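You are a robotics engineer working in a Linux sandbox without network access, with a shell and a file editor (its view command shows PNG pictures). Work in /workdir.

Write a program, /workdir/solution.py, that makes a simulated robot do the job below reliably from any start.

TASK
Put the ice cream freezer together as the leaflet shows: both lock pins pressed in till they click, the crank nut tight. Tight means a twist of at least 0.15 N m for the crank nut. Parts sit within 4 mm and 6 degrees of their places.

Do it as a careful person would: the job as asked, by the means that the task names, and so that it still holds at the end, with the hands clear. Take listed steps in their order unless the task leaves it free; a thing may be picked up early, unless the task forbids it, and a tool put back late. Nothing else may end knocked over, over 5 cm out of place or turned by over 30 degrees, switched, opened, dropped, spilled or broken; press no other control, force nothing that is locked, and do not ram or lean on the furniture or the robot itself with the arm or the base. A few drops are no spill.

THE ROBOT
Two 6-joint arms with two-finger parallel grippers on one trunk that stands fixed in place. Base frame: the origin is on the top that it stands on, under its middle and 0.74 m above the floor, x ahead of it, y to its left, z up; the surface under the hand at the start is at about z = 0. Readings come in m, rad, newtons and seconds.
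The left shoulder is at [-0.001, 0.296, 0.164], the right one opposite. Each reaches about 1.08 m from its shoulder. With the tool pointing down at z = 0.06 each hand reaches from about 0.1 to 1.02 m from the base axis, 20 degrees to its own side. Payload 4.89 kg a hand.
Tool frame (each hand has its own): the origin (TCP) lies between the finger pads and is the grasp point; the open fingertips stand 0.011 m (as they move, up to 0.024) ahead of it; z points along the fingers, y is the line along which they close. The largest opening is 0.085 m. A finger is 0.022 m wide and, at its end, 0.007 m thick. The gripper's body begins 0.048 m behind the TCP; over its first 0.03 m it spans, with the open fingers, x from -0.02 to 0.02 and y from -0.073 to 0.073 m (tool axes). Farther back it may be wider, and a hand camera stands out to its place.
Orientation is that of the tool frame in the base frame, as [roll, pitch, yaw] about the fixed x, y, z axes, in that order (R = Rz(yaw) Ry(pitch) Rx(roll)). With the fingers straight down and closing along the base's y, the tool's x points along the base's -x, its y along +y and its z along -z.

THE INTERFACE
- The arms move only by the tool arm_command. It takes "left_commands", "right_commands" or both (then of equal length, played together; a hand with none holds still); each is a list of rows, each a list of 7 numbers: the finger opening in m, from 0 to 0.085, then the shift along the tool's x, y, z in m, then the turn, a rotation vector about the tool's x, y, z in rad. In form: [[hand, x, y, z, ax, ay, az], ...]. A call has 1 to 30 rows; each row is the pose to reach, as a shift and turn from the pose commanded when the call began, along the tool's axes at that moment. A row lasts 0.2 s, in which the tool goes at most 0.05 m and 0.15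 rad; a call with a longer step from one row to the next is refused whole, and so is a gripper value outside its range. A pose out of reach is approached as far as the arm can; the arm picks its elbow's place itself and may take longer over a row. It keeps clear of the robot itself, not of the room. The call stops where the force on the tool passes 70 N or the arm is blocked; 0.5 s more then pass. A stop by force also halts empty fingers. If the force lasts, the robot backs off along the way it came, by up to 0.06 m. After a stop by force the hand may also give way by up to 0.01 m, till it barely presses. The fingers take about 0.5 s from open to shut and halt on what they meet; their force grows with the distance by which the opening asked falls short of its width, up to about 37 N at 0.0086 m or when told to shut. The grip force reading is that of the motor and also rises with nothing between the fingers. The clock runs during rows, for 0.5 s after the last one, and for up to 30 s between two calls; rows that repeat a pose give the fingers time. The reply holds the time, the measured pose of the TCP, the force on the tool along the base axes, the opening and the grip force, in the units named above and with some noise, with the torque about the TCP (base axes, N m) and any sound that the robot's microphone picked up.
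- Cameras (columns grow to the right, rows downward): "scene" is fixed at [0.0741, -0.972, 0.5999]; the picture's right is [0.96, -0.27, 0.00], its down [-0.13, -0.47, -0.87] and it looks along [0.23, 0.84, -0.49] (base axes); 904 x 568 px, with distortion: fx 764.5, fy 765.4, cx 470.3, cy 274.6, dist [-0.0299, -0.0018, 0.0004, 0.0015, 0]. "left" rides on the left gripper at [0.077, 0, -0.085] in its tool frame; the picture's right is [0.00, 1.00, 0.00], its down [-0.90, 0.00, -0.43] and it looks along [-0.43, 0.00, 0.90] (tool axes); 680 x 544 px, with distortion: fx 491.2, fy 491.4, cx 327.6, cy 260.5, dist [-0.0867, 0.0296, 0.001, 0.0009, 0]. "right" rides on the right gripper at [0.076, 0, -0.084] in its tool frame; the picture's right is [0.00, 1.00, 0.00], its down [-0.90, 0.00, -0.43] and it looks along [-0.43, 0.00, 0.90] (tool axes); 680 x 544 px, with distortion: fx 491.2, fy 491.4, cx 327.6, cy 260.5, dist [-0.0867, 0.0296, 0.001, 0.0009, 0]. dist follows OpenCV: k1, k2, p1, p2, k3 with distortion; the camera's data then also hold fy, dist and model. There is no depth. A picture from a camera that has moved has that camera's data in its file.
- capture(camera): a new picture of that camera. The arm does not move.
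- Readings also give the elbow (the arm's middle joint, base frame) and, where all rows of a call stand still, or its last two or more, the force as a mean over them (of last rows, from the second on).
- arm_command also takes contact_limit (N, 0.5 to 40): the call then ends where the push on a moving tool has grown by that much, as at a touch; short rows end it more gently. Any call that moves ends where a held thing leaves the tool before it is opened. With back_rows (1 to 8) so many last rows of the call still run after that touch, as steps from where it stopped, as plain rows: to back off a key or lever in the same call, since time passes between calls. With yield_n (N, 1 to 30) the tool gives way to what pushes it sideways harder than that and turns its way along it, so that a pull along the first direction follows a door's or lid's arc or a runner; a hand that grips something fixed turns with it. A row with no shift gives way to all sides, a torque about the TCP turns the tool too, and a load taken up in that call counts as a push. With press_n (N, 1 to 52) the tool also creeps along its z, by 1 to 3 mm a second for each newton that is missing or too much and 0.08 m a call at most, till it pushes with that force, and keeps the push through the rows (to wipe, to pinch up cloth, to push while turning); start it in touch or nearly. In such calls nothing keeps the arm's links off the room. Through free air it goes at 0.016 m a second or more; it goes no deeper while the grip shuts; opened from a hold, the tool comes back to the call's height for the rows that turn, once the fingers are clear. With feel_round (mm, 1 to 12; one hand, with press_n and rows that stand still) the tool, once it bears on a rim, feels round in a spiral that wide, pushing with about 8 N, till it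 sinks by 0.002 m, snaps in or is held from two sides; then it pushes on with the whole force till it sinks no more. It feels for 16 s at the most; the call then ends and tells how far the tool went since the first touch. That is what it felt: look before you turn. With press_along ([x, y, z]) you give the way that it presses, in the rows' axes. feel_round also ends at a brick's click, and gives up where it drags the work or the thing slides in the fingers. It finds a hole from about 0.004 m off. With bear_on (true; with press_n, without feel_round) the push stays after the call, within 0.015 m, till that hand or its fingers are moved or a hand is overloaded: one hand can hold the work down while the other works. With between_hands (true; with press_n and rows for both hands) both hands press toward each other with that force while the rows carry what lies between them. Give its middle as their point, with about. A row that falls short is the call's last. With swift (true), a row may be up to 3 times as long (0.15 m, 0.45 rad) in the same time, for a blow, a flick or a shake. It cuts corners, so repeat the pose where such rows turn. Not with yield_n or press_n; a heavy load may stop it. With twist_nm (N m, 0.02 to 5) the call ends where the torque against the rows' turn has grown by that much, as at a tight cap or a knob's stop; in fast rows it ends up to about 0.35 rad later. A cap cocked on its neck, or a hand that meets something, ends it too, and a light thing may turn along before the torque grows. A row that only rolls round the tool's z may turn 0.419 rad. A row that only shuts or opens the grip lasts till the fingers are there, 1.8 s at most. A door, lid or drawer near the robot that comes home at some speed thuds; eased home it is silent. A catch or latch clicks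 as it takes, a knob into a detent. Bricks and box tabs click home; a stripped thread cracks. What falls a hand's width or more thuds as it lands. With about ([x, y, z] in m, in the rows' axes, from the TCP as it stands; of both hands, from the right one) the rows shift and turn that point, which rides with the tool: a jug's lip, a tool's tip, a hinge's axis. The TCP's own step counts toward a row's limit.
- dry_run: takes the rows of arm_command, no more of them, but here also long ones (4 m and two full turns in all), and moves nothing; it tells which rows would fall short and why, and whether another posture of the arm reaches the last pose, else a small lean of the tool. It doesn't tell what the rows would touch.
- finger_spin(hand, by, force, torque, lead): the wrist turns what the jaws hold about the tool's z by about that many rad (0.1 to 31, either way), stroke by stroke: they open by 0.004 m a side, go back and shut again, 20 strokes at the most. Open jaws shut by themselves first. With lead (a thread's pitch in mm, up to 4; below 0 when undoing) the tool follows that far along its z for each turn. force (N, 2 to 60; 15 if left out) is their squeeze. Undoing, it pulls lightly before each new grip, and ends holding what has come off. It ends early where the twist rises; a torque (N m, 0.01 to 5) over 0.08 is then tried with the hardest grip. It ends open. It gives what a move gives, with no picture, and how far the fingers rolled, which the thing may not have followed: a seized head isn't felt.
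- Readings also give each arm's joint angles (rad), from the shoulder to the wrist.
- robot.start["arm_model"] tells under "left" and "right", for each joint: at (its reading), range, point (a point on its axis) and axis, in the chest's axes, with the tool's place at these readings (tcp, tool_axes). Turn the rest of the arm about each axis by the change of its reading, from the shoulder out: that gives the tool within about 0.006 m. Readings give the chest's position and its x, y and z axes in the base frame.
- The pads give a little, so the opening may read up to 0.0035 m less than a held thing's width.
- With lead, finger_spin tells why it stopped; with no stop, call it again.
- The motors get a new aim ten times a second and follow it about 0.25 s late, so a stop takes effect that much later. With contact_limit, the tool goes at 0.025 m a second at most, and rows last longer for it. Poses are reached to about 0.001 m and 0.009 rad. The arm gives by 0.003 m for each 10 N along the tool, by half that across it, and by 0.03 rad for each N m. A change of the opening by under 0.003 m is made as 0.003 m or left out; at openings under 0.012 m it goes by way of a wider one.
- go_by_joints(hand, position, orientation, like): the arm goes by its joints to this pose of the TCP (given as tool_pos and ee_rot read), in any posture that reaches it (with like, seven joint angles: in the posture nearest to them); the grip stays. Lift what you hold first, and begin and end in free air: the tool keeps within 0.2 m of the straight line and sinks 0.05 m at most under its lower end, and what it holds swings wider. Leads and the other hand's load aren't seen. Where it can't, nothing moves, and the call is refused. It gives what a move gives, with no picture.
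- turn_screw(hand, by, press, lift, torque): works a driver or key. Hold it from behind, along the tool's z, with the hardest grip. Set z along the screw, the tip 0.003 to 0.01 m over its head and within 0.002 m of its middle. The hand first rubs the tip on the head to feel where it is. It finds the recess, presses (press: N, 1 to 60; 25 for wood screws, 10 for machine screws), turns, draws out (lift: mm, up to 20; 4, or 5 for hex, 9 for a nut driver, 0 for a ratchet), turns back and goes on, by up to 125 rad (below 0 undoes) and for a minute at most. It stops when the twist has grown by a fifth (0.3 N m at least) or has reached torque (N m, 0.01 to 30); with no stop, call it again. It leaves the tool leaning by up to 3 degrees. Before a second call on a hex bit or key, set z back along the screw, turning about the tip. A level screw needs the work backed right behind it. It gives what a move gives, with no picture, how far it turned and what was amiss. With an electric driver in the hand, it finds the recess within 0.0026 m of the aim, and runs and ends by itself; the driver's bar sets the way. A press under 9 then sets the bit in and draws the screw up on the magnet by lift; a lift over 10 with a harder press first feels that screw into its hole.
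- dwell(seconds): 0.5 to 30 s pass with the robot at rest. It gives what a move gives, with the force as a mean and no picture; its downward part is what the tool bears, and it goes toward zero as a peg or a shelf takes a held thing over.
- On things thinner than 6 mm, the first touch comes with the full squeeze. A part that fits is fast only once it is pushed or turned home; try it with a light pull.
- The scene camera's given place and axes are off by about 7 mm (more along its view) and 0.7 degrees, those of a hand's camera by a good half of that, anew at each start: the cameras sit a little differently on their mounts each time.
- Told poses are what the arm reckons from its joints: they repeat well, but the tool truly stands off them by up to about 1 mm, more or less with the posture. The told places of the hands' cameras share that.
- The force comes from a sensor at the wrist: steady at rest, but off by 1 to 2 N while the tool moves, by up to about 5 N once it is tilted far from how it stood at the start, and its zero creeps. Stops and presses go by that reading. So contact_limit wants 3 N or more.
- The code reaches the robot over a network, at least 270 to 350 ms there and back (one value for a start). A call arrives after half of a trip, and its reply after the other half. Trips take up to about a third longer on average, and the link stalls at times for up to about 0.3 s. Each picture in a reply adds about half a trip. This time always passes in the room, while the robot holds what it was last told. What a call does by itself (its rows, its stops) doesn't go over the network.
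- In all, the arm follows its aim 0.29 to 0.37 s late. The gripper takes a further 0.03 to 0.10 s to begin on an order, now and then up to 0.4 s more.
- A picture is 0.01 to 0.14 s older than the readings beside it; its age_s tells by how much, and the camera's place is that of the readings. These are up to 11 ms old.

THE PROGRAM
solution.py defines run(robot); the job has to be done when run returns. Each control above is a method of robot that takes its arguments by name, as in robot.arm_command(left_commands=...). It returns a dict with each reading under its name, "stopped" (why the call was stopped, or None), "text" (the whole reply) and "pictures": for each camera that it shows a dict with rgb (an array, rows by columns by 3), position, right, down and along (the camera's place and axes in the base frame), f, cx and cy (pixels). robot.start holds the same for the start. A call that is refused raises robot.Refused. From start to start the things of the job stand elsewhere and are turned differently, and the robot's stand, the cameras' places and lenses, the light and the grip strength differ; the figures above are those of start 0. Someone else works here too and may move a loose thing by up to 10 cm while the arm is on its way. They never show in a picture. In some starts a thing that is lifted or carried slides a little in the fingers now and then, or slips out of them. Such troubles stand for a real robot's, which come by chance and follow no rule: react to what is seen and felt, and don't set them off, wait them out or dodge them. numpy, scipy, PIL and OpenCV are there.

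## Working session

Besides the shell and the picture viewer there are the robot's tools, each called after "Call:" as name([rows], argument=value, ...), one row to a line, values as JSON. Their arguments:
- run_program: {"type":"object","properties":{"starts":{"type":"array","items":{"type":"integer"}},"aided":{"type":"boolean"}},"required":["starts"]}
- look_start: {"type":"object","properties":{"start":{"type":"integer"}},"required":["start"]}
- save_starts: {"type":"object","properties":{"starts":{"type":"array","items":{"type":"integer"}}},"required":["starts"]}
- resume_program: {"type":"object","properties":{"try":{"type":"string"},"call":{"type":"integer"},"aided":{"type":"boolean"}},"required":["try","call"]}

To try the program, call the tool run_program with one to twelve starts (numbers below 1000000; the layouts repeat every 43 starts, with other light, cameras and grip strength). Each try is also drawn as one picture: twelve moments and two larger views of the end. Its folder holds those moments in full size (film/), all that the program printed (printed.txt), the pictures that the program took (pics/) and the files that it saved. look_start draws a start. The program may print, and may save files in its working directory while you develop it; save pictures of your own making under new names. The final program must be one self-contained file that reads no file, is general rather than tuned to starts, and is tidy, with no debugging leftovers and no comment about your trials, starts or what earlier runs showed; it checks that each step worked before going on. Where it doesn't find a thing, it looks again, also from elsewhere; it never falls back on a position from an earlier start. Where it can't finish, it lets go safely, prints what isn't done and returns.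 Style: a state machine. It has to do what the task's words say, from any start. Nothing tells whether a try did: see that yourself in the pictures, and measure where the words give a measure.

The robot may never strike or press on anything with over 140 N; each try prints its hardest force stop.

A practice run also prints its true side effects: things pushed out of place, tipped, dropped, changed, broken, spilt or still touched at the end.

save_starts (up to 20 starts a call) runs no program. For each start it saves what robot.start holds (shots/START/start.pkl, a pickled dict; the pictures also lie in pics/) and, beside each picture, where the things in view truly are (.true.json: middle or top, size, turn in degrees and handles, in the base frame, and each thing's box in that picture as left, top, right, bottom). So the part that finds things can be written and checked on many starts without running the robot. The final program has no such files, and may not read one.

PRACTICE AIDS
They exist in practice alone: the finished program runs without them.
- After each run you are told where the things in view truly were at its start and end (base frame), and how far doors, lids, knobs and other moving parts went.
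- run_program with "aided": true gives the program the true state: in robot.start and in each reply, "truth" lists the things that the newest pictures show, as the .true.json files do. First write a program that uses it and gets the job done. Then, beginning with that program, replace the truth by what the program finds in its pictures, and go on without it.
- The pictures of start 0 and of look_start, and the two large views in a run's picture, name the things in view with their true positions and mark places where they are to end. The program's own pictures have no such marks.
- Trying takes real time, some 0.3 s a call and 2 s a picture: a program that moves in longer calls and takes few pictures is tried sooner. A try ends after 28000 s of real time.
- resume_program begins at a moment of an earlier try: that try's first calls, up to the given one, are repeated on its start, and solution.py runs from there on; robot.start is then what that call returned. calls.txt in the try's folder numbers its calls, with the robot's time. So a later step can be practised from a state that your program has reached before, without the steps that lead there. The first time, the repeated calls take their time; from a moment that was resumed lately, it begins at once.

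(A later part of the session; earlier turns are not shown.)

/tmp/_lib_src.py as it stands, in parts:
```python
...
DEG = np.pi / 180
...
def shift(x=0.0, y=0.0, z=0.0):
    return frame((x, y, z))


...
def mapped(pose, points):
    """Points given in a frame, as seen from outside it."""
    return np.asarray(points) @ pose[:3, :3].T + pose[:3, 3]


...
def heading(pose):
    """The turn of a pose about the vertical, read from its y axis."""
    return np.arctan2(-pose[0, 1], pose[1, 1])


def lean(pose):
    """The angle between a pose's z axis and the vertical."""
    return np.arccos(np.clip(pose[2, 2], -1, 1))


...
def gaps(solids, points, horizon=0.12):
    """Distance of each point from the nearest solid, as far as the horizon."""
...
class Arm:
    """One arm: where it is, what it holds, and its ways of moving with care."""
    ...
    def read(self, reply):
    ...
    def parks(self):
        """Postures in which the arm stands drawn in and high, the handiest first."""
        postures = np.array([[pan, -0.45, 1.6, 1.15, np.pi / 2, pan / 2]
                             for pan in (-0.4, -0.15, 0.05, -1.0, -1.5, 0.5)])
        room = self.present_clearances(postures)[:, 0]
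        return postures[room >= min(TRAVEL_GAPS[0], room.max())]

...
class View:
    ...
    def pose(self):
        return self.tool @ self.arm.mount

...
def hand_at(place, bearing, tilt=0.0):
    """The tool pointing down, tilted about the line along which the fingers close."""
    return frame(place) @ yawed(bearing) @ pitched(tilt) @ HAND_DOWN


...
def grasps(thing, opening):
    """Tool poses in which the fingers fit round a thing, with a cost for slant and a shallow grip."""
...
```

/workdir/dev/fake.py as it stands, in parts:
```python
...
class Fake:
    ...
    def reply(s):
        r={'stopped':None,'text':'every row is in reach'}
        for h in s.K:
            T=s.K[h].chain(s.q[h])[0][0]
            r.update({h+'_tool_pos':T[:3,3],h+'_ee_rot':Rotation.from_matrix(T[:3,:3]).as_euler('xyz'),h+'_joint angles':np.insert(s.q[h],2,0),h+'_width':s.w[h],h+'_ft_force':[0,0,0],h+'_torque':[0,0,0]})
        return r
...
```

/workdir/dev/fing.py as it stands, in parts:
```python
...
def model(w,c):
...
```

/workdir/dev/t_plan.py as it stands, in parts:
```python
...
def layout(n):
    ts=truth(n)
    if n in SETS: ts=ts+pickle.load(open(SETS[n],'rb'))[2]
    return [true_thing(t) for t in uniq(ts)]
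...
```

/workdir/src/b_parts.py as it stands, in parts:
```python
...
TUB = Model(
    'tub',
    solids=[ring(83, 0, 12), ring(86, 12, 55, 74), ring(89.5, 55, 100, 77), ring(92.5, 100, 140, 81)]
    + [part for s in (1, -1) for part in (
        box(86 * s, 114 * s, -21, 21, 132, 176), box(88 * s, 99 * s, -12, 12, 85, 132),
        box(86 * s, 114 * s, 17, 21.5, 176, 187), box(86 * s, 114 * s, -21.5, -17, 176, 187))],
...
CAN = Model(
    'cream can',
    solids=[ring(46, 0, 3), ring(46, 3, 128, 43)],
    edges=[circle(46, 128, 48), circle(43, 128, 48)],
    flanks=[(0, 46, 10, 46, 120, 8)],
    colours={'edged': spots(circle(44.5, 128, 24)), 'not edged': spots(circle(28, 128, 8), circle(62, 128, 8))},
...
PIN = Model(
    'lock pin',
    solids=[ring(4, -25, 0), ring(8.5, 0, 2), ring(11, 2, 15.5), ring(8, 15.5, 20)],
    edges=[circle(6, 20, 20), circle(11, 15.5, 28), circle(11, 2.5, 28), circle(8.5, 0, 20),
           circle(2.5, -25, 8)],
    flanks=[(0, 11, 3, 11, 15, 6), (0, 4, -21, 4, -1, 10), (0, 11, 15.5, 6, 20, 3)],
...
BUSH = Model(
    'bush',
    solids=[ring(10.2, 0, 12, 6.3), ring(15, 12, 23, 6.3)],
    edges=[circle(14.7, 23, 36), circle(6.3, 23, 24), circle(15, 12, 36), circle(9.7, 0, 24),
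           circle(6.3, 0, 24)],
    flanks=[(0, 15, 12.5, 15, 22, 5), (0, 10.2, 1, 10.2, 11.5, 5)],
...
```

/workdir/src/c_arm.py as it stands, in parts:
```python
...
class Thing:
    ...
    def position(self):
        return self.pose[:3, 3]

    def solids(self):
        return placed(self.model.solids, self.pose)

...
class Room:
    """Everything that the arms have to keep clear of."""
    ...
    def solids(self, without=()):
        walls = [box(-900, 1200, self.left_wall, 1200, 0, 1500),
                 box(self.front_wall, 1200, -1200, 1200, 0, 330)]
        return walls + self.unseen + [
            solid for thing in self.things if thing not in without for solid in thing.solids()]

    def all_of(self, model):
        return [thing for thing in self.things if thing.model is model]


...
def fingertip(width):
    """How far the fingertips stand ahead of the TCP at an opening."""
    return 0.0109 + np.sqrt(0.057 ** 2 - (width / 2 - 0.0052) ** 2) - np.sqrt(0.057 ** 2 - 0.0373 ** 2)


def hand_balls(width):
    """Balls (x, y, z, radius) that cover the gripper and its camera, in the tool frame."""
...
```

```bash
cd /workdir && cat src/g_plan.py dev/t_plan.py
```

```text
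# ------------------------------------------------------------------- planning

@dataclass(frozen=True)
class Grip:
    """Where the fingers take a part (mm)."""
    width: float
    low: float           # the stretch of its axis that the pads may cover
    high: float
    offset: float = 0    # from the axis to the middle between the pads
    stride: float = 15   # degrees between the directions in which they may close


GRIPS = {CAN: Grip(3, 100, 128, offset=44.5), DASHER: Grip(12, 140, 184), LID: Grip(32, 13.5, 30),
         BRIDGE: Grip(50, 1.5, 18), PIN: Grip(22, 2, 15.5), BUSH: Grip(30, 12.5, 23),
         CRANK: Grip(25, 1.5, 14), NUT: Grip(29, 4, 22, stride=45)}


@dataclass(frozen=True)
class Step:
    """One step of the leaflet. Heights (mm) are those of the part's origin over the table."""
    model: Model
    clear: float         # from here on up it is clear of the freezer
    guide: Model         # what it meets first
    led: float           # down to here it follows the guide's axis
    base: Model          # what it ends in or on
    lowest: float        # the hand takes it down no farther
    highest: float       # and it must get at least this far
    seat: float
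    along: float = 0     # its place along the bridge
    press: tuple = None  # to press it home: the fingers' opening, and the height of its face


STEPS = [Step(CAN, 200, TUB, 40, TUB, 11, 19, 16),
         Step(DASHER, 200, CAN, 40, CAN, 15, 23, 20),
         Step(LID, 240, DASHER, 185, CAN, 131, 141, 135, press=(18, 30)),
         Step(BRIDGE, 240, TUB, 200, TUB, 171, 178.5, 176),
         Step(PIN, 226, BRIDGE, 206, TUB, 200, 208, 188, along=100, press=(0, 20)),
         Step(PIN, 226, BRIDGE, 206, TUB, 200, 208, 188, along=-100, press=(0, 20)),
         Step(BUSH, 240, DASHER, 199, BRIDGE, 184, 191.5, 180, press=(16, 23)),
         Step(CRANK, 240, DASHER, 215, DASHER, 201, 208, 205),
         Step(NUT, 240, DASHER, 232, DASHER, 221, 227.5, 219)]

HOVER = 0.075
TILTS = np.array([-45, -30, -15, 0, 15, 30, 45, 60]) * DEG


@dataclass
class Plan:
    """How to take a thing, and where it is to go."""
    cost: float
    arm: Arm
    park: np.ndarray     # the other arm's posture meanwhile
    thing: Thing
    tool: np.ndarray     # where the tool grips it
    opening: float       # of the fingers, as they come and go
    target: np.ndarray   # the thing's pose when it is let go
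    step: Step = None    # None if it is only set down elsewhere


def hand_at(place, bearing, tilt=0.0):
    """The tool pointing down, tilted about the line along which the fingers close."""
    return frame(place) @ yawed(bearing) @ pitched(tilt) @ HAND_DOWN


def risks(arm, paths, width, park, without=(), load=()):
    """What it costs in tight squeezes to take the tool along each path of poses; inf if it cannot be done."""
    paths = np.array(paths)
    joints = arm.linkage.solve(paths).reshape(*paths.shape[:2], 6)
    smooth = (np.abs(np.diff(joints, axis=1)) < 1).all((1, 2))
    joints[~smooth] = np.nan
    room, robot = arm.clearances(joints.reshape(-1, 6), width, load, without, park).reshape(
        len(paths), -1, 2).min(1).T
    costs = (2 * ramp(room, 0.009, 0.001) + 2 * ramp(robot, 0.005, -0.015)
             + 0.1 * np.abs(joints[:, 0, 5]) + ramp(np.abs(joints[:, 0, 4] - np.pi / 2), 0.7, 1.2))
    return np.where((room > 1.5 * MM) & (robot > -0.015), costs, np.inf)


def grasps(thing, opening):
    """Tool poses in which the fingers fit round a thing, with a cost for slant and a shallow grip."""
    grip = GRIPS[thing.model]
    ends = mapped(thing.pose, np.outer([grip.low, grip.high], UP) * MM)
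    floor = max(min(solid.skin(0.004)[:, 2].min() for solid in thing.solids()), 0) + 1.5 * MM
    lying = abs(thing.pose[2, 2]) < 0.7
    floor = floor if lying else max(floor, ends[:, 2].min())
    balls = np.vstack([hand_balls(opening), hand_balls((grip.width + 4) * MM)])
    options = list(itertools.product(range(0, 360, 180 if lying else grip.stride), TILTS,
                                     {grip.offset, -grip.offset}, (0, 3, 6, 9)))
    tools = np.array([
        frame((*ends.mean(0)[:2], floor + PAD * abs(np.sin(tilt)))) @ yawed(heading(thing.pose) + turn * DEG)
        @ hand_at((-PAD * np.sin(tilt), offset * MM, 0), 0, tilt)
        @ shift(z=-fingertip(grip.width * MM) - back * MM) for turn, tilt, offset, back in options])
    costs = np.array([abs(tilt) * (0.1 if lying else 0.9) + 0.2 * back for _, tilt, _, back in options])
    points = balls[:, :3] @ tools[:, :3, :3].transpose(0, 2, 1) + tools[:, None, :3, 3]
    fits = (gaps(thing.solids(), points, 0.05) - balls[:, 3]).min(1) > 1 * MM
    fits &= np.array([back <= (grip.high - grip.low) / 2 + 1 for *_, back in options])
    return tools[fits], costs[fits]


def approach(tool, distance=HOVER):
    """The poses on the way in along the fingers."""
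    return [tool @ shift(z=-distance * share) for share in (1, 0.65, 0.35, 0.15, 0)]


def delivery(arm, park, thing, tool, opening, targets, step):
    """The cheapest target to let a thing go at, if it is gripped by this tool pose; with the cost."""
    poses, costs = targets
    ends = poses @ inverse(thing.pose) @ tool
    slants = np.arccos(np.clip(-ends[:, 2, 2], -1, 1))
    rise = (step.clear - step.seat) * MM + 0.02 if step else HOVER
    turns = np.arange(0, 230 if step and step.model is NUT else 1, 45) * DEG
    costs = np.where(slants < (62 if len(turns) == 1 else 2) * DEG, costs + 0.9 * slants ** 2, np.inf)
    tried = np.flatnonzero(np.isfinite(costs))
    if len(tried):
        paths = [[frame(UP * rise * share) @ end for share in (1, 0.6, 0.3)] + approach(end, 0.05)
                 + [end @ yawed(turn) for turn in turns[1:]] for end in ends[tried]]
        costs[tried] += risks(arm, paths, opening, park, [thing])
    return poses[costs.argmin()], costs.min()


def plan_move(room, thing, targets, step, banned):
    """The best way to bring a thing to one of some targets (poses and costs), or None.

    Banned lists arms with tool poses that have proved to be out of reach.
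    """
    plans = []
    spares = (0.014, 0.007) if thing.model is not CAN else (0.024,)
    for choice, spare in itertools.product(range(6), spares):
        opening = GRIPS[thing.model].width * MM + spare
        tools, costs = grasps(thing, opening)
        paths = [approach(tool) + [frame(UP * HOVER * share) @ tool for share in (0.3, 0.6, 1)] for tool in tools]
        for arm in room.arms:
            if len(parks := arm.partner.parks()) <= choice or not paths:
                continue
            totals = (costs + risks(arm, paths, opening, parks[choice], [thing]) + 0.6 * (spare < 0.01)
                      + 0.1 * choice + np.linalg.norm(thing.position - arm.linkage.shoulder))
            hopes = 0
            for index in np.argsort(totals):
                if totals[index] >= min([plan.cost for plan in plans], default=np.inf) or hopes >= 25:
                    break
                if not any(arm is other and np.abs(tools[index] - tool).max() < 0.2 for other, tool in banned):
                    target, cost = delivery(arm, parks[choice], thing, tools[index], opening, targets, step)
                    if np.isfinite(cost):
                        hopes += 1
                        plans.append(Plan(totals[index] + cost, arm, parks[choice], thing, tools[index],
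                                          opening, target, step))
        if min([plan.cost for plan in plans], default=np.inf) < 2.5:
            break
    return min(plans, key=lambda plan: plan.cost, default=None)


def free_places(room, thing):
    """Poses, with costs, in which a thing could be set down where it is easy to take again."""
    places = np.array([(x, y, 0.01) for x in np.arange(0.22, 0.6, 0.03) for y in np.arange(-0.46, 0.47, 0.03)])
    spare = gaps(room.solids([thing]) + Room.POLE, places, 0.3) - thing.model.radius
    tall = [solid for solid in room.solids([thing]) if solid.pose[2, 3] + solid.half[2] > 0.08]
    headroom = gaps(tall + Room.POLE, places + 0.1 * UP, 0.3) - thing.model.radius
    reach = np.min([np.linalg.norm((places - arm.linkage.shoulder)[:, :2], axis=1) for arm in room.arms], 0)
    costs = (2 * ramp(spare, 0.07, 0.02) + ramp(headroom, 0.14, 0.04) + 2 * ramp(reach, 0.33, 0.25)
             + np.linalg.norm(places - thing.position, axis=1) + 100 * (spare < 0.02))
    rests = [rest for rest in thing.model.rests if rest[0] != 180]
    rest = min(rests, key=lambda rest: abs(rest[0] * DEG - lean(thing.pose)))
    best = [index for index in np.argsort(costs)[:9:4] if costs[index] < 100]
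    poses = [shift(*places[index, :2]) @ yawed(turn * DEG) @ thing.model.resting(*rest)
             for index in best for turn in range(0, 360, 30)]
    return np.reshape(poses, (-1, 4, 4)), np.repeat(costs[best], 12)


def viewpoint(arm, target, distance, turn):
    """A posture from which the camera looks down on a point, as straight as the room allows."""
    options = [(slant, way, yaw) for slant in (0, 12, 24, 36) for way in range(0, 360 if slant else 1, 45)
               for yaw in range(-150, 151, 30)]
    options.sort(key=lambda option: option[0] + 0.3 * abs(option[2] - turn))
    eyes = np.array([frame(target) @ yawed(way * DEG) @ pitched(slant * DEG) @ shift(z=distance)
                     @ yawed((yaw - way - 90) * DEG) @ HAND_DOWN for slant, way, yaw in options])
    postures = arm.linkage.solve(eyes @ inverse(CAMERA))
    clear = (arm.present_clearances(postures) >= TRAVEL_GAPS).all(1)
    for eye, posture in zip(eyes[clear], postures[clear]):
        robot = arm.solids(posture, camera=False) + arm.partner.solids() + Room.POLE
        if not hidden(robot, eye[:3, 3], np.array([target]))[0]:
            return posture
    raise NoWay(f'the {arm.name} camera has no view of a place')
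import sys; sys.path.insert(0,'/workdir/dev')
from data import *
def layout(n):
    ts=truth(n)
    if n in SETS: ts=ts+pickle.load(open(SETS[n],'rb'))[2]
    return [true_thing(t) for t in uniq(ts)]
def desc(p):
    if p is None: return 'NONE'
    end=p.target@inverse(p.thing.pose)@p.tool
    tl=lambda T: round(np.arctan2(T[2,0],-T[2,2])/DEG)
    return f"{p.arm.name[0]}{'' if p.step else '*'}{tl(p.tool)}>{tl(end)} c{p.cost:.1f}"+(f" p{p.park[0]}" if abs(p.park[0]+.3)>.4 else '')
if __name__=='__main__':
  for n in ([int(a) for a in sys.argv[1:]] or range(33)):
    f=Fake(n); room=Room(); room.unseen=[]; room.left_wall=700; L=Arm(f,'left',room); R=Arm(f,'right',room); room.things=layout(n); tub=room.all_of(TUB)[0]; done=[]; line=[]; t0=time.time()
    for a in (L,R): f.q[a.name]=a.parks()[0]; a.read(f.reply())
    for st in STEPS:
        T=[t for t in room.all_of(st.model) if t not in done]
        if not T: 
            th=Thing(st.model,np.eye(4)); room.things.append(th); line.append('-')
        else:
            th=T[0]; turns=range(0,360,180 if st.model is BRIDGE else 20)
            P=np.array([tub.pose@shift(st.along*MM,0,max(st.seat,st.lowest)*MM)@yawed(k*DEG) for k in turns])
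            p=plan_move(room,th,(P,np.zeros(len(P))),st,[]); d=desc(p)
            if p is None or p.cost>4: d+='/'+desc(plan_move(room,th,free_places(room,th),None,[]))
            line.append(st.model.name[-3:]+' '+d)
        th.pose=tub.pose@shift(st.along*MM,0,st.seat*MM); done.append(th)
    print(n,f'{time.time()-t0:.0f}s',' | '.join(line),flush=True)
```

```bash
cd /workdir && cat src/e_vision.py src/f_search.py; cat dev/data.py dev/fake.py dev/collect.py dev/lib.py build.sh
```

```text
# ------------------------------------------------------------------- pictures

def sampled(image, pixels):
    """An image's values at pixel positions (n, m, 2)."""
    return cv2.remap(image, pixels.astype(np.float32), None, cv2.INTER_LINEAR, borderMode=cv2.BORDER_REPLICATE)


class View:
    """A picture of a hand camera, with where it was taken from."""

    def __init__(self, picture, arm):
        axes = np.stack([picture[axis] for axis in ('right', 'down', 'along')], 1)
        self.arm = arm
        self.tool = frame(arm.tool[:3, 3], Rotation.from_matrix(axes @ CAMERA[:3, :3].T).as_rotvec())
        self.lens = np.array([[picture['f'], 0, picture['cx']], [0, picture['fy'], picture['cy']], [0, 0, 1]])
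        self.distortion = np.array(picture['dist'], float)
        self.image = picture['rgb'].astype(np.float32)
        self.size = np.array(self.image.shape[1::-1])
        self.robot = arm.solids(camera=False) + arm.partner.solids() + Room.POLE

    @property
    def pose(self):
        return self.tool @ self.arm.mount

    def project(self, points):
        """The pixels of points, and which of them lie in the picture."""
        local = mapped(inverse(self.pose), points)
        x, y = np.moveaxis(local[..., :2] / np.maximum(local[..., 2:], 1e-3), -1, 0)
        k1, k2, p1, p2, k3 = self.distortion
        square = np.minimum(x * x + y * y, 2)
        radial = 1 + square * (k1 + square * (k2 + square * k3))
        pixels = np.stack([x * radial + 2 * p1 * x * y + p2 * (square + 2 * x * x),
                           y * radial + 2 * p2 * x * y + p1 * (square + 2 * y * y)], -1)
        pixels = pixels * self.lens.diagonal()[:2] + self.lens[:2, 2]
        return pixels, (local[..., 2] > 0.02) & ((pixels > 3) & (pixels < self.size - 4)).all(-1)

    def sights(self, step):
        """For a grid of pixels, the points where their rays meet the table or end far off."""
        grid = np.stack(np.meshgrid(*(np.arange(0.0, size, step) for size in self.size)), -1)
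        plane = cv2.undistortPoints(grid.reshape(-1, 1, 2), self.lens, self.distortion).reshape(grid.shape)
        rays = np.dstack([plane, np.ones(grid.shape[:2])]) @ self.pose[:3, :3].T
        return self.pose[:3, 3] + rays * self.pose[2, 3] / np.maximum(-rays[..., 2:], 0.1)

    def shows(self, points, solids):
        """Which points are in the picture and behind neither the robot nor these solids."""
        inside = self.project(points)[1]
        if inside.any():
            inside[inside] = ~hidden(self.robot + solids, self.pose[:3, 3], points[inside])
        return inside

    def edges_across(self, pixels, tangents, reach):
        """Offsets (n, 5) along the normals of the clearest edges within reach, and how clear they are."""
        normals = tangents[:, ::-1] * (1, -1)
        offsets = np.arange(-np.ceil(reach) - 2, np.ceil(reach) + 2.1, 0.5)
        across = pixels[:, None] + normals[:, None] * offsets[:, None]
        profile = np.mean([sampled(self.image, across + tangents[:, None] * t) for t in (-1.5, 0, 1.5)], 0)
        slope = np.linalg.norm(ndimage.gaussian_filter1d(profile, 1.4, axis=1, order=1), axis=2)
        contrast = slope / (ndimage.gaussian_filter1d(profile.mean(2), 3, axis=1) + 30)
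        before, here, after = slope[:, 2:-4], slope[:, 3:-3], slope[:, 4:-2]
        peaks = np.where((here > before) & (here >= after), contrast[:, 3:-3], 0)
        exact = offsets[3:-3] + 0.25 * (before - after) / np.minimum(before + after - 2 * here, -1e-6)
        best = np.argsort(-peaks, 1)[:, :5]
        peaks = np.take_along_axis(peaks, best, 1) ** 2
        return np.take_along_axis(exact, best, 1), peaks / (peaks + 0.04 ** 2)


# -------------------------------------------------------------- matching edges

def freedom(across, up, tilt, spin):
    """How far a thing may be off (mm, degrees), as spreads of its six small motions."""
    return np.diag([across * MM, across * MM, up * MM, tilt * DEG, tilt * DEG, spin * DEG])


def edge_evidence(things, views, others, pivot, spread, widest):
    """For the visible edge points: how they move with the things, and the edges found near them."""
    solids = others + [solid for thing in things for solid in thing.solids()]
    found = []
    for view in views:
        outlines = [thing.outline(view.pose[:3, 3]) for thing in things]
        points, tangents = (np.vstack(part) for part in zip(*outlines))
        seen = view.shows(points, solids)
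        if seen.sum() < 6:
            continue
        points, tangents = points[seen], tangents[seen]
        pixels = view.project(points)[0]
        along = unit(view.project(points + 1e-4 * tangents)[0] - pixels)
        motions = spread[:3].T + np.cross(spread[3:].T, (points - pivot)[:, None])
        moves = (view.project(points[:, None] + 0.01 * motions)[0] - pixels[:, None]) / 0.01
        rates = (moves * (along[:, ::-1] * (1, -1))[:, None]).sum(2)
        reach = np.clip(2.5 * np.linalg.norm(rates, axis=1).max() * widest, 3, 45)
        found.append((rates, *view.edges_across(pixels, along, reach)))
    return [np.vstack(part) for part in zip(*found)]


def agreement(steps, rates, offsets, clearness, tolerance):
    """How well each found edge agrees with its edge point after each of some steps."""
    misses = offsets - (steps @ rates.T)[..., None]
    return clearness * np.exp(-0.5 * np.minimum((misses / tolerance) ** 2, 50))


@dataclass
class Match:
    share: float = 0.0   # of the visible edge points, how many lie on an edge
    count: int = 0       # how many are visible

    @property
    def merit(self):
        return (self.share - 0.3) * self.count

    @property
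    def trust(self):
        """The share, discounted where few points are visible."""
        return 0.3 + self.merit / (self.count + 20)


def fit(things, views, others, spread, blur=1.0, pivot=None):
    """Move things as one body, within the spread, till their edges lie on those in the pictures.

    Others are solids that may hide them; blur is how many pixels an edge may be off.
    """
    chance = np.random.default_rng(0)
    pivot = things[0].position.copy() if pivot is None else pivot
    gone = np.zeros(spread.shape[1])
    for widest in (1, 0.3, 0):
        evidence = edge_evidence(things, views, others, pivot, spread, widest)
        if not evidence:
            return Match()
        rates, offsets, _ = evidence
        coarse = max(np.linalg.norm(rates, axis=1).mean() * widest / 3, 1.3 * blur)
        steps = chance.normal(size=(300 if widest else 1, len(gone))) * widest
        steps[0] = 0
        steps = steps[np.argsort(-agreement(steps, *evidence, coarse).max(2).sum(1))[:10]]
        for tolerance in np.geomspace(coarse, 0.8 * blur, 8):
            weights = agreement(steps, *evidence, tolerance)
            weights /= (weights.sum(2, keepdims=True) + 0.15) * max(tolerance, blur) ** 2
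            normal = (rates.T * weights.sum(2)[:, None]) @ rates + np.eye(len(gone))
            steps = np.linalg.solve(normal, ((weights * offsets).sum(2) @ rates - gone)[..., None])[..., 0]
        scores = agreement(steps, *evidence, blur).max(2).sum(1)
        best = np.argmax(scores - 0.5 * ((steps + gone) ** 2).sum(1))
        motion = spread @ steps[best]
        for thing in things:
            thing.pose = frame(pivot + motion[:3], motion[3:]) @ frame(-pivot) @ thing.pose
        pivot, gone = pivot + motion[:3], gone + steps[best]
        match = Match(scores[best] / len(rates), len(rates))
    return match


def calibrate(arm, views):
    """Find where a hand's camera really sits, from where its open fingers appear."""
    view = copy.copy(views[0])
    view.image, view.robot = np.mean([other.image for other in views], 0), []
    fingers = Thing(FINGERS, view.tool.copy())
    eye = view.pose
    match = fit([fingers], [view], [], np.kron(np.eye(2), eye[:3, :3]) @ freedom(2.5, 6, 0.5, 0.5), 0.35)
    arm.mount = inverse(fingers.pose) @ eye
    return match


# -------------------------------------------------------------- finding things

CELL = 0.004
TABLE_X, TABLE_Y = np.arange(-0.08, 0.92, CELL), np.arange(-0.72, 0.84, CELL)


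def colour_maps(image):
    """How much each pixel shows each colour, judged against the table, which fills most of a picture."""
    logs = np.log(cv2.GaussianBlur(image, (0, 0), 1) + 8)
    red, green, blue = np.moveaxis(logs - np.median(logs[::4, ::4], (0, 1)), 2, 0)
    warm, cold, light = red - green, blue - green, (red + green + blue) / 3
    slope = np.hypot(*np.gradient(light))
    ruddy = ramp(warm, 0.08, 0.18) * ramp(warm, 0.6, 0.45)
    return {'green': ramp(warm, -0.12, -0.3) * ramp(cold, 0.35, 0.15),
            'blue': ramp(cold, 0.25, 0.45) * ramp(warm, -0.05, -0.2),
            'red': ramp(warm, 0.45, 0.75),
            'brass': ramp(cold, -0.28, -0.5) * ramp(warm, 0.7, 0.5),
            'wood': ruddy * ramp(cold, -0.1, -0.2),
            'brown': ruddy * ramp(cold, -0.32, -0.2),
            'dark': ramp(light, -0.3, -0.9) * ramp(np.abs(warm), 0.3, 0.15),
            'edged': ramp(cv2.GaussianBlur(slope, (0, 0), 1.5), 0.015, 0.06),
            'table': ramp(np.abs(warm), 0.25, 0.15) * ramp(cold, 0.42, 0.3) * ramp(light, -0.9, -0.6)}


class Mosaic:
    """What some views show, laid out over the table, except for what is already accounted for."""

    def __init__(self, views):
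        self.views = views
        self.colours = [colour_maps(view.image) for view in views]
        self.sights = [view.sights(4) for view in views]
        self.covered = [hidden(view.robot, view.pose[:3, 3], sights.reshape(-1, 3))
                        for view, sights in zip(views, self.sights)]
        right, self.left_end, self.front_end = self.table_ends()
        self.on_table = (((TABLE_X > -0.03) & (TABLE_X < self.front_end))[:, None]
                         & (TABLE_Y > right) & (TABLE_Y < self.left_end))

    def cover(self, solids):
        for view, sights, covered in zip(self.views, self.sights, self.covered):
            covered |= hidden(solids, view.pose[:3, 3], sights.reshape(-1, 3))

    def layer(self, colour, height):
        """How much of a colour the views show at a height over each cell; NaN where none looks."""
        cells = np.stack(np.broadcast_arrays(TABLE_X[:, None], TABLE_Y, height), -1)
        total = weight = 0
        for view, colours, sights, covered in zip(self.views, self.colours, self.sights, self.covered):
            pixels, inside = view.project(cells)
            free = 1 - cv2.dilate(covered.reshape(sights.shape[:2]).astype(np.float32), None)
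            seen = inside * sampled(free, pixels / 4)
            total, weight = total + seen * sampled(colours[colour], pixels), weight + seen
        return np.where(weight > 0.3, total / np.maximum(weight, 0.3), np.nan).astype(np.float32)

    def candidates(self, model):
        """The places and headings where the colours best suit a model, with their scores."""
        rest = model.resting(*model.rests[0])
        groups, layers = [], {}
        for name, points in model.colours.items():
            points, group = mapped(rest, points), []
            for point in points:
                key = name, round(point[2] / CELL)
                if key not in layers:
                    layer = self.layer(name.split()[-1], key[1] * CELL)
                    layer = np.nan_to_num(1 - layer, nan=0.7) if 'not' in name else np.nan_to_num(layer, nan=0.2)
                    layers[key] = np.pad(layer, 60)
                group.append((point, layers[key]))
            groups.append(group)
        headings = np.arange(0, model.period or 0.01, 1.5 * CELL / model.radius)
        scores = np.ones((len(headings), len(TABLE_X), len(TABLE_Y)), np.float32)
        for score, angle in zip(scores, headings):
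            turn = yawed(angle)[:2, :3] / CELL
            for group in groups:
                corners = [np.rint(turn @ point).astype(int) + 60 for point, _ in group]
                score *= sum(layer[i:i + len(TABLE_X), j:j + len(TABLE_Y)]
                             for (i, j), (_, layer) in zip(corners, group)) / len(group)
        scores = ndimage.gaussian_filter(scores * self.on_table, (0.5, 0.6, 0.6), mode='wrap')
        window = (2 * int(len(headings) / (model.period or 1) / 2) + 1, 7, 7)
        peaks = np.argwhere((scores == ndimage.maximum_filter(scores, window, mode='wrap'))
                            & (scores > max(0.12, 0.6 * scores.max())))
        return [(scores[k, i, j], shift(TABLE_X[i], TABLE_Y[j]) @ yawed(headings[k]) @ rest)
                for k, i, j in sorted(peaks, key=lambda peak: -scores[tuple(peak)])[:8]]

    def table_ends(self):
        """Where the table is seen to end: to the right, to the left and ahead."""
        table = self.layer('table', 0)

        def end(strip, places, least):
            beyond = (places > least) & (np.nansum(strip, 0) <= 0.5 * np.isfinite(strip).sum(0))
            return places[beyond].min(initial=places.max())
        across = table[(TABLE_X > 0.15) & (TABLE_X < 0.7)]
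        return (-end(across, -TABLE_Y, 0.5), end(across, TABLE_Y, 0.55),
                end(table[:, np.abs(TABLE_Y) < 0.5].T, TABLE_X, 0.7))


def recognise(thing, views, others, across):
    """Try every way in which a thing may lie about where it is thought to be, and keep the best."""
    model = thing.model
    middle = next(iter(model.colours.values())).mean(0)
    place = mapped(thing.pose, middle) * (1, 1, 0)
    floors = {0}
    for solid in others:
        top = solid.pose[2, 3] + solid.half[2]
        if solid.pose[2, 2] > 0.99 and top < 0.035 and model.radius < 0.03 \
                and solid.distance(place[None] + UP * solid.pose[2, 3])[0] < 0.008:
            floors.add(round(top / (2 * MM)) * 2 * MM)
    tries = []
    for (tilt, height), floor in itertools.product(model.rests, floors):
        lying = tilt % 180 != 0
        spin = min(6 * MM / model.radius / DEG, 20) if model.period or lying else 0.01
        for turn in np.arange(12) * 30 * DEG if lying else {0, model.period / 2}:
            pose = yawed(heading(thing.pose) + turn) @ model.resting(tilt, height)
            trial = Thing(model, frame(place - mapped(pose, middle) * (1, 1, 0) + UP * floor) @ pose)
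            tries.append((fit([trial], views, others, freedom(across, 1, 0.01, spin), 1.2), trial))
    match, best = max(tries, key=lambda entry: entry[0].merit)
    thing.pose = best.pose
    return match


def search(mosaic, model, others):
    """The thing of this model that the mosaic's views show, if there is one."""
    best, least = None, 1.65
    for score, pose in mosaic.candidates(model):
        thing = Thing(model, pose)
        quality = score + 2 * recognise(thing, mosaic.views, others, 5).trust
        if quality > least:
            best, least = thing, quality
    return best
import sys,time,glob; sys.path.insert(0,'/workdir/dev')
from fake import *
from grid import grid
from truth import truth
np.set_printoptions(precision=2,suppress=True,linewidth=160)
NAMES={'freezer tub':TUB,'cream can':CAN,'dasher':DASHER,'can lid':LID,'freezer bridge':BRIDGE,'bearing bush':BUSH,'lock pin':PIN,'freezer crank':CRANK,'crank nut':NUT,'leaflet':LEAFLET,'pin holder':HOLDER}
MID={TUB:93.5,CAN:64,DASHER:104,LID:15,BRIDGE:9,BUSH:11.5,PIN:-2.5,CRANK:26,NUT:12,LEAFLET:133,HOLDER:15}
def true_thing(t):
    m=NAMES[t['name']]; yaw=t['yaw']*DEG; tilt=t['tilt']*DEG
    if m is PIN and tilt>1: yaw+=np.pi
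    if m is BUSH and 1<tilt<2: yaw+=np.pi
    P=shift(*t['centre'])@yawed(yaw)@pitched(tilt)@shift(-.0373*(m is CRANK),0,-MID[m]*MM)
    if t['tilt']==0: P[2,3]=t['foot_top_z'][0]
    return Thing(m,P)
def uniq(ts):
    out=[]
    for t in ts:
        if t['name'] in NAMES and not any(o['name']==t['name'] and np.linalg.norm(np.subtract(o['centre'],t['centre']))<.004 for o in out): out.append(t)
    return out
SETS={int(f.split('start')[1].split('/')[0]):f for f in sorted(glob.glob('/workdir/runs/*/survey.pkl')) if '/023_' not in f}
class Rb: pass
def load(n,cal=True):
    out,st,tr=pickle.load(open(SETS[n],'rb')); rb=Rb(); rb.start=st; room=Room(); A={h:Arm(rb,h,room) for h in('left','right')}
    first={h:View(st['pictures'][h],A[h]) for h in A}; views=[]
    for h,pic,r in out:
        for a in A.values(): a.read(r)
        views.append(View(pic,A[h]))
    ms=[calibrate(a,[v for v in views if v.arm is a]+[first[h]]) for h,a in A.items()] if cal else None
    return room,views,[true_thing(t) for t in uniq(tr)],ms,(out,st)
def draw(view,things,others=(),k=1,col=(0,0,255),im=None):
    if im is None: im=cv2.resize(view.image[...,::-1].astype(np.uint8),None,fx=k,fy=k,interpolation=cv2.INTER_CUBIC)
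    sol=list(others)+[s for t in things for s in t.solids()]
    for t in things:
        p,_=t.outline(view.pose[:3,3]); p=p[view.shows(p,sol)]
        for u in view.project(p)[0]: cv2.circle(im,tuple(((u+.5)*k-.5).round().astype(int)),1,col,-1)
    return im
"""kinematic stand-in for the robot, for offline planner tests"""
from lib import *
import pickle
class Fake:
    class Refused(Exception): pass
    def __init__(s,n):
        s.start=pickle.load(open(f'/workdir/shots/{n}/start.pkl','rb')); s.K={h:Linkage(s.start,h) for h in('left','right')}
        s.q={h:np.delete(s.start[h+'_joint angles'],2) for h in s.K}; s.w={h:.085 for h in s.K}; s.calls=0; s.rows=0
    def reply(s):
        r={'stopped':None,'text':'every row is in reach'}
        for h in s.K:
            T=s.K[h].chain(s.q[h])[0][0]
            r.update({h+'_tool_pos':T[:3,3],h+'_ee_rot':Rotation.from_matrix(T[:3,:3]).as_euler('xyz'),h+'_joint angles':np.insert(s.q[h],2,0),h+'_width':s.w[h],h+'_ft_force':[0,0,0],h+'_torque':[0,0,0]})
        return r
    def dry_run(s,**k): return s.reply()
    def arm_command(s,**k):
        for h in s.K:
            rows=k.get(h+'_commands')
            if rows:
                R=np.array(rows); assert len(R)<=30
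                P=np.array([np.eye(4)]+[frame(r[1:4],r[4:]) for r in R]); assert rows_between(P,.05*.11/.15)/len(R)<.15/.11+1e-6 or not R[:,1:6].any(),rows_between(P,.05)/len(R)
                q=s.K[h].solve(s.K[h].chain(s.q[h])[0][0]@P[-1])[0]; assert not np.isnan(q).any(); s.q[h]=q; s.w[h]=R[-1,0]; s.calls+=1; s.rows+=len(R)
        return s.reply()


CAMERA = frame((0.0768, 0, -0.0845), (0, -0.4457, 0)) @ yawed(np.pi / 2)

def viewpoint(arm, target, distance, turn):
    options = [(slant, way, yaw) for slant in (0, 12, 24, 36) for way in range(0, 360 if slant else 1, 45)
               for yaw in range(-120, 121, 30)]
    options.sort(key=lambda o: o[0] + 0.3 * abs(o[2] - turn))
    eyes = np.array([frame(target, slant * DEG * np.array([np.cos(way * DEG), np.sin(way * DEG), 0]))
                     @ shift(z=distance) @ yawed(yaw * DEG) @ HAND_DOWN @ yawed(np.pi / 2) for slant, way, yaw in options])
    postures = arm.linkage.solve(eyes @ inverse(CAMERA))
    clear = (arm.present_clearances(postures) >= TRAVEL_GAPS).all(1)
    for o, eye, posture in zip(np.array(options)[clear], eyes[clear], postures[clear]):
        if not hidden(arm.solids(posture, camera=False) + arm.partner.solids() + Room.POLE, eye[:3, 3], np.array([target]))[0]:
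            if not hasattr(arm.robot, 'capture'): print(arm.name, target, o, end='; ')
            return posture
    raise NoWay('no viewpoint')

def park(arm):
    parks = np.array(arm.parks())
    arm.travel(parks[(arm.present_clearances(parks) >= TRAVEL_GAPS).all(1)][0])

def run(robot):
    import pickle
    room = Room(); L = Arm(robot, 'left', room); R = Arm(robot, 'right', room); out = []; truth = list(robot.start.get('truth', []))
    park(L); park(R)
    for arm, targets in ((L, [(.54, .22, 0), (.36, .38, -90), (.33, .10, -90)]), (R, [(.54, -.22, 0), (.36, -.38, 90), (.33, -.10, 90)])):
        for x, y, turn in targets:
            arm.travel(viewpoint(arm, (x, y, 0), 0.56, turn))
            r = arm.command(arm.rows([arm.tool]))
            if hasattr(robot, 'capture'):
                c = robot.capture(camera=arm.name); truth += c.get('truth', [])
                out.append((arm.name, c['pictures'][arm.name], {k: v for k, v in r.items() if k not in ('pictures', 'truth')}))
        park(arm)
    if out:
        pickle.dump((out, robot.start, truth), open('survey.pkl', 'wb'))
import glob, os
_src = ''.join(open(f).read() for f in sorted(glob.glob('/workdir/src/[a-z]_*.py')))
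open('/tmp/_lib_src.py','w').write(_src)
exec(compile(_src, '/tmp/_lib_src.py', 'exec'))
#!/bin/sh
cd /workdir && cat src/[a-z]_*.py > solution.py
```

View /workdir/start0/pics/000_scene.png

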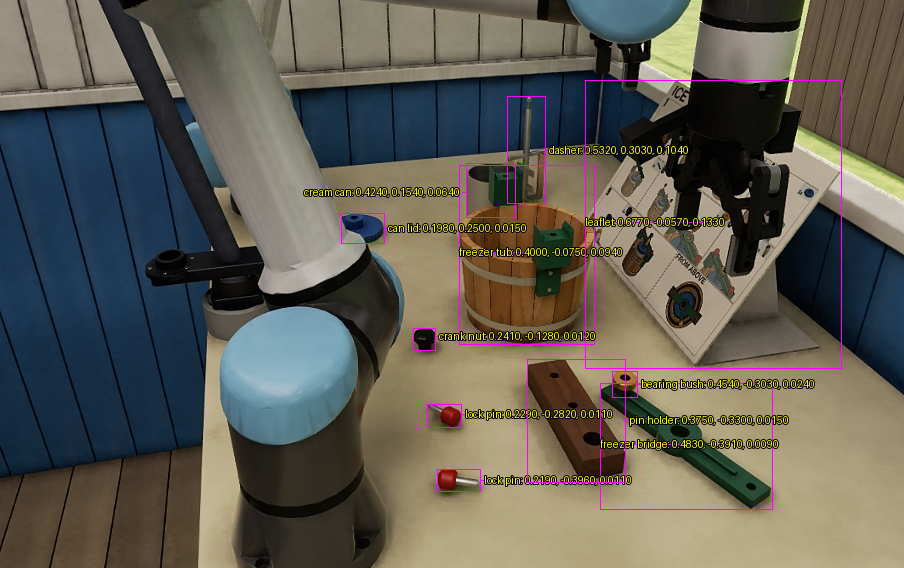

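```bash
cd /workdir && cat > dev/x10.py <<'EOF'
import sys; sys.path.insert(0,'/workdir/dev')
from t_plan import *
def setup(n):
    f=Fake(n); room=Room(); room.unseen=[]; room.left_wall=700; L=Arm(f,'left',room); R=Arm(f,'right',room); room.things=layout(n)
    for a in (L,R): f.q[a.name]=a.parks()[0]; a.read(f.reply())
    return room,L,R
if __name__=='__main__':
    room,L,R=setup(0); can=room.all_of(CAN)[0]
    t,c=grasps(can,.027); print('can grasps',len(t))
    for w in (.027,.007):
        b=hand_balls(w); T=can.pose@hand_at((0,.0445,.100),0)@shift(z=-fingertip(.003)); g=gaps(can.solids(),mapped(T,b[:,:3]),.05)-b[:,3]; print(w,g.min(),b[g.argmin()]*1e3)
    for n in range(33):
        ts=layout(n); tub=[t for t in ts if t.model is TUB]
        print(n,[(t.model.name[-3:],*(t.position[:2]*1e3).round().astype(int),round(heading(t.pose)/DEG),round(lean(t.pose)/DEG)) for t in ts if t.model in (TUB,PIN,BUSH)].__repr__().replace('np.int64','').replace('(','').replace(')','').replace("'",''))
EOF
python dev/x10.py
```

```text
can grasps 0
0.027 0.008 [  0.   0. -92.  42.]
0.007 0.0005500294464177713 [11.   -3.5  24.77  0.  ]
0 [tub, 400, -75, -90, 0, ush, 454, -303, 6, 0, pin, 231, -284, -52, 90, pin, 217, -395, 155, 90]
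1 [tub, 318, 35, 179, 0, ush, 488, -215, -66, 69, pin, 662, -182, 161, 90, pin, 595, -179, 122, 90]
2 [tub, 323, 69, -92, 0, ush, 156, -112, -82, 0, pin, 221, -108, 147, 90, pin, 214, -374, -56, 90]
3 [tub, 216, -26, -88, 0, ush, 490, -334, 40, 0, pin, 360, -490, 140, 90, pin, 379, -93, -33, 90]
4 [tub, 221, 5, 178, 0, ush, 568, -207, -16, 180, pin, 234, -325, 40, 90, pin, 223, -163, -86, 90]
5 [tub, 304, 121, 22, 0, ush, 222, -221, -23, 0, pin, 151, -287, 155, 90, pin, 511, -45, 178, 90]
6 [tub, 300, 128, 169, 0, ush, 147, -258, -36, 0, pin, 297, -277, -163, 90, pin, 488, 48, -91, 90]
7 [tub, 330, 11, 6, 0, ush, 451, -373, 87, 0, pin, 285, -411, 89, 90]
8 [tub, 303, -16, -89, 0, ush, 405, -171, 90, 0, pin, 150, -262, -160, 90]
9 [tub, 375, -129, 89, 0, ush, 385, -566, -96, 0, pin, 189, -277, -167, 90, pin, 296, -368, 134, 90]
10 [tub, 283, 136, -165, 0, ush, 240, -34, -149, 0, pin, 503, -136, -165, 90, pin, 219, -162, 119, 90]
11 [tub, 358, -64, -89, 0, ush, 402, -486, -124, 0, pin, 298, -240, -83, 90, pin, 232, -394, -118, 90]
12 [tub, 188, 45, 79, 0, ush, 378, -247, -16, 0, pin, 333, -408, 69, 90, pin, 355, -1, 6, 90]
13 [tub, 288, 90, -32, 0, ush, 168, -318, -1, 0, pin, 483, 122, 140, 90, pin, 369, -355, 112, 90]
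14 [tub, 318, 9, -97, 0, pin, 217, -394, -57, 90, pin, 361, -217, 14, 90, ush, 177, -325, 81, 0]
15 [tub, 418, 55, -172, 0, ush, 323, -300, -76, 0, pin, 213, -209, -80, 90, pin, 304, -234, -32, 90]
16 [tub, 373, -6, -90, 0, ush, 280, -431, 148, 0, pin, 241, -246, 46, 90, pin, 511, 107, 118, 90]
17 [tub, 222, 94, -65, 0, ush, 522, -139, -129, 180, pin, 441, -52, 15, 90, pin, 265, -411, -60, 90]
18 [tub, 235, -11, 113, 0, ush, 413, -282, -158, 0, pin, 411, -81, 144, 90, pin, 244, -377, 132, 90]
19 [tub, 341, 49, 136, 0, ush, 450, -497, -168, 69, pin, 404, -72, 108, 90, pin, 598, -469, -139, 90]
20 [tub, 267, 30, 67, 0, ush, 350, -316, -67, 69, pin, 439, -30, 75, 90, pin, 282, -353, -166, 90]
21 [tub, 251, 88, 171, 0, ush, 160, -281, 13, 0, pin, 85, -279, -28, 90, pin, 246, -199, 128, 90]
22 [tub, 228, 5, -71, 0, ush, 235, -344, 122, 69, pin, 505, -233, -39, 90, pin, 476, -102, 105, 90]
23 [tub, 396, 15, -80, 0, ush, 301, -194, -93, 0, pin, 417, -302, -105, 90, pin, 605, -282, -179, 90]
24 [tub, 272, -73, -173, 0, ush, 437, -330, 170, 0, pin, 221, -348, 69, 90, pin, 94, -107, 149, 90]
25 [tub, 367, 86, -88, 0, ush, 294, -303, -10, 0, pin, 514, -14, 74, 90, pin, 306, -442, -35, 90]
26 [tub, 405, 13, -82, 0, ush, 291, -410, 119, 0, pin, 289, -257, -92, 90, pin, 139, -291, -104, 90]
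27 [tub, 279, 159, -6, 0, ush, 477, -113, -28, 0, pin, 345, -266, -145, 90, pin, 226, -67, 138, 90]
28 [tub, 384, 122, -2, 0, ush, 497, -240, -20, 0, pin, 241, -124, 140, 90, pin, 340, -267, 27, 90]
29 [tub, 366, 28, -90, 0, ush, 206, -360, -44, 0, pin, 534, -74, 153, 90, pin, 507, 9, 176, 90]
30 [tub, 396, 24, -82, 0, ush, 316, -427, 45, 0, pin, 174, -33, 140, 90, pin, 278, -320, 100, 90]
31 [tub, 315, 25, -86, 0, ush, 554, -302, 94, 180, pin, 223, -418, 12, 90, pin, 377, -427, -150, 90]
32 [tub, 418, 91, -67, 0, ush, 187, -79, 46, 0, pin, 168, -261, 115, 90, pin, 299, -411, 104, 90]
```

```bash
cd /workdir && ls -t dev | head -50 | tr '\n' ' '; ls runs | tr '\n' ' '; grep -l "twist_nm\|press_n" dev/*.py runs/*/*.py 2>/dev/null; cat dev/base.py | head -120
```

```text
x10.py t_plan.py v.png t_search.py data.py collect.py t_survey.py fake.py probe_an2.py probe_an.py lib.py probe.py x9.py x8.py x7.py x6.py x5.py x4.py x3.py x2.py base.py xh.py x1.py explore008.py cal.py fingeye.pkl fing.py handeye.pkl ba.py kin.py v2.png geo.py v3.png grid.py leaf.py truth.py s3.png s2.png s1.png sheet.py 002_start1 004_start0 005_start0 006_start8 007_start16 007_start31 007_start5 008_start10 009_start25 010_start25 011_start25 012_start25 013_start111 013_start25 013_start68 014_start25 015_start68 016_start68 017_start68 018_start68 019_start68 020_start68 021_start68 022_start3 023_start0 023_start20 023_start9 024_start0 024_start1 024_start14 024_start17 024_start19 024_start2 024_start20 024_start23 024_start24 024_start4 024_start6 024_start9 dev/x7.py
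runs/017_start68/solution.py
runs/018_start68/solution.py
import numpy as np, cv2, pickle, time
from scipy.spatial.transform import Rotation as Rot
np.set_printoptions(precision=4,suppress=True,linewidth=150)
def rpy(r): return Rot.from_euler('xyz',r).as_matrix()
def rotv(v): return Rot.from_rotvec(v).as_matrix()
DOWN=np.diag([-1.,1,-1])
def down(yaw=0,pitch=0):
    return rotv([0,0,yaw])@rotv([0,pitch,0])@DOWN
class Arm:
    def __init__(s,robot,name):
        s.r=robot; s.n=name; s.last=robot.start; s.sync(); s.w=0.085
    def sync(s):
        s.p=np.array(s.last[s.n+'_tool_pos']); s.R=rpy(s.last[s.n+'_ee_rot'])
    def move(s,p=None,R=None,w=None,v=0.04,a=0.12,hold=0,**kw):
        p=s.p if p is None else np.array(p,float); R=s.R if R is None else R
        if w is not None: s.w=w
        d=p-s.p; rv=Rot.from_matrix(s.R.T@R).as_rotvec()
        n=max(1,int(np.ceil(max(np.linalg.norm(d)/v,np.linalg.norm(rv)/a))))
        pts=[(s.p+d*(i+1)/n,s.R@rotv(rv*(i+1)/n)) for i in range(n)]+[(p,R)]*hold
        while pts:
            ch,pts=pts[:30],pts[30:]
            rows=[[s.w]+list(s.R.T@(q-s.p))+list(Rot.from_matrix(s.R.T@Q).as_rotvec()) for q,Q in ch]
            rows=[[float(x) for x in r] for r in rows]
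            s.last=s.r.arm_command(**{s.n+'_commands':rows},**kw)
            s.p,s.R=ch[-1]
            if s.last['stopped']:
                print('STOP',s.last['stopped'][:90]); s.sync(); break
        return s.last
    def cam_at(s,target,dist,R):
        cam=np.array([0.0765,0,-0.0845]); al=np.array([-0.431,0,0.902])
        return np.array(target)-R@(cam+al*dist)
```

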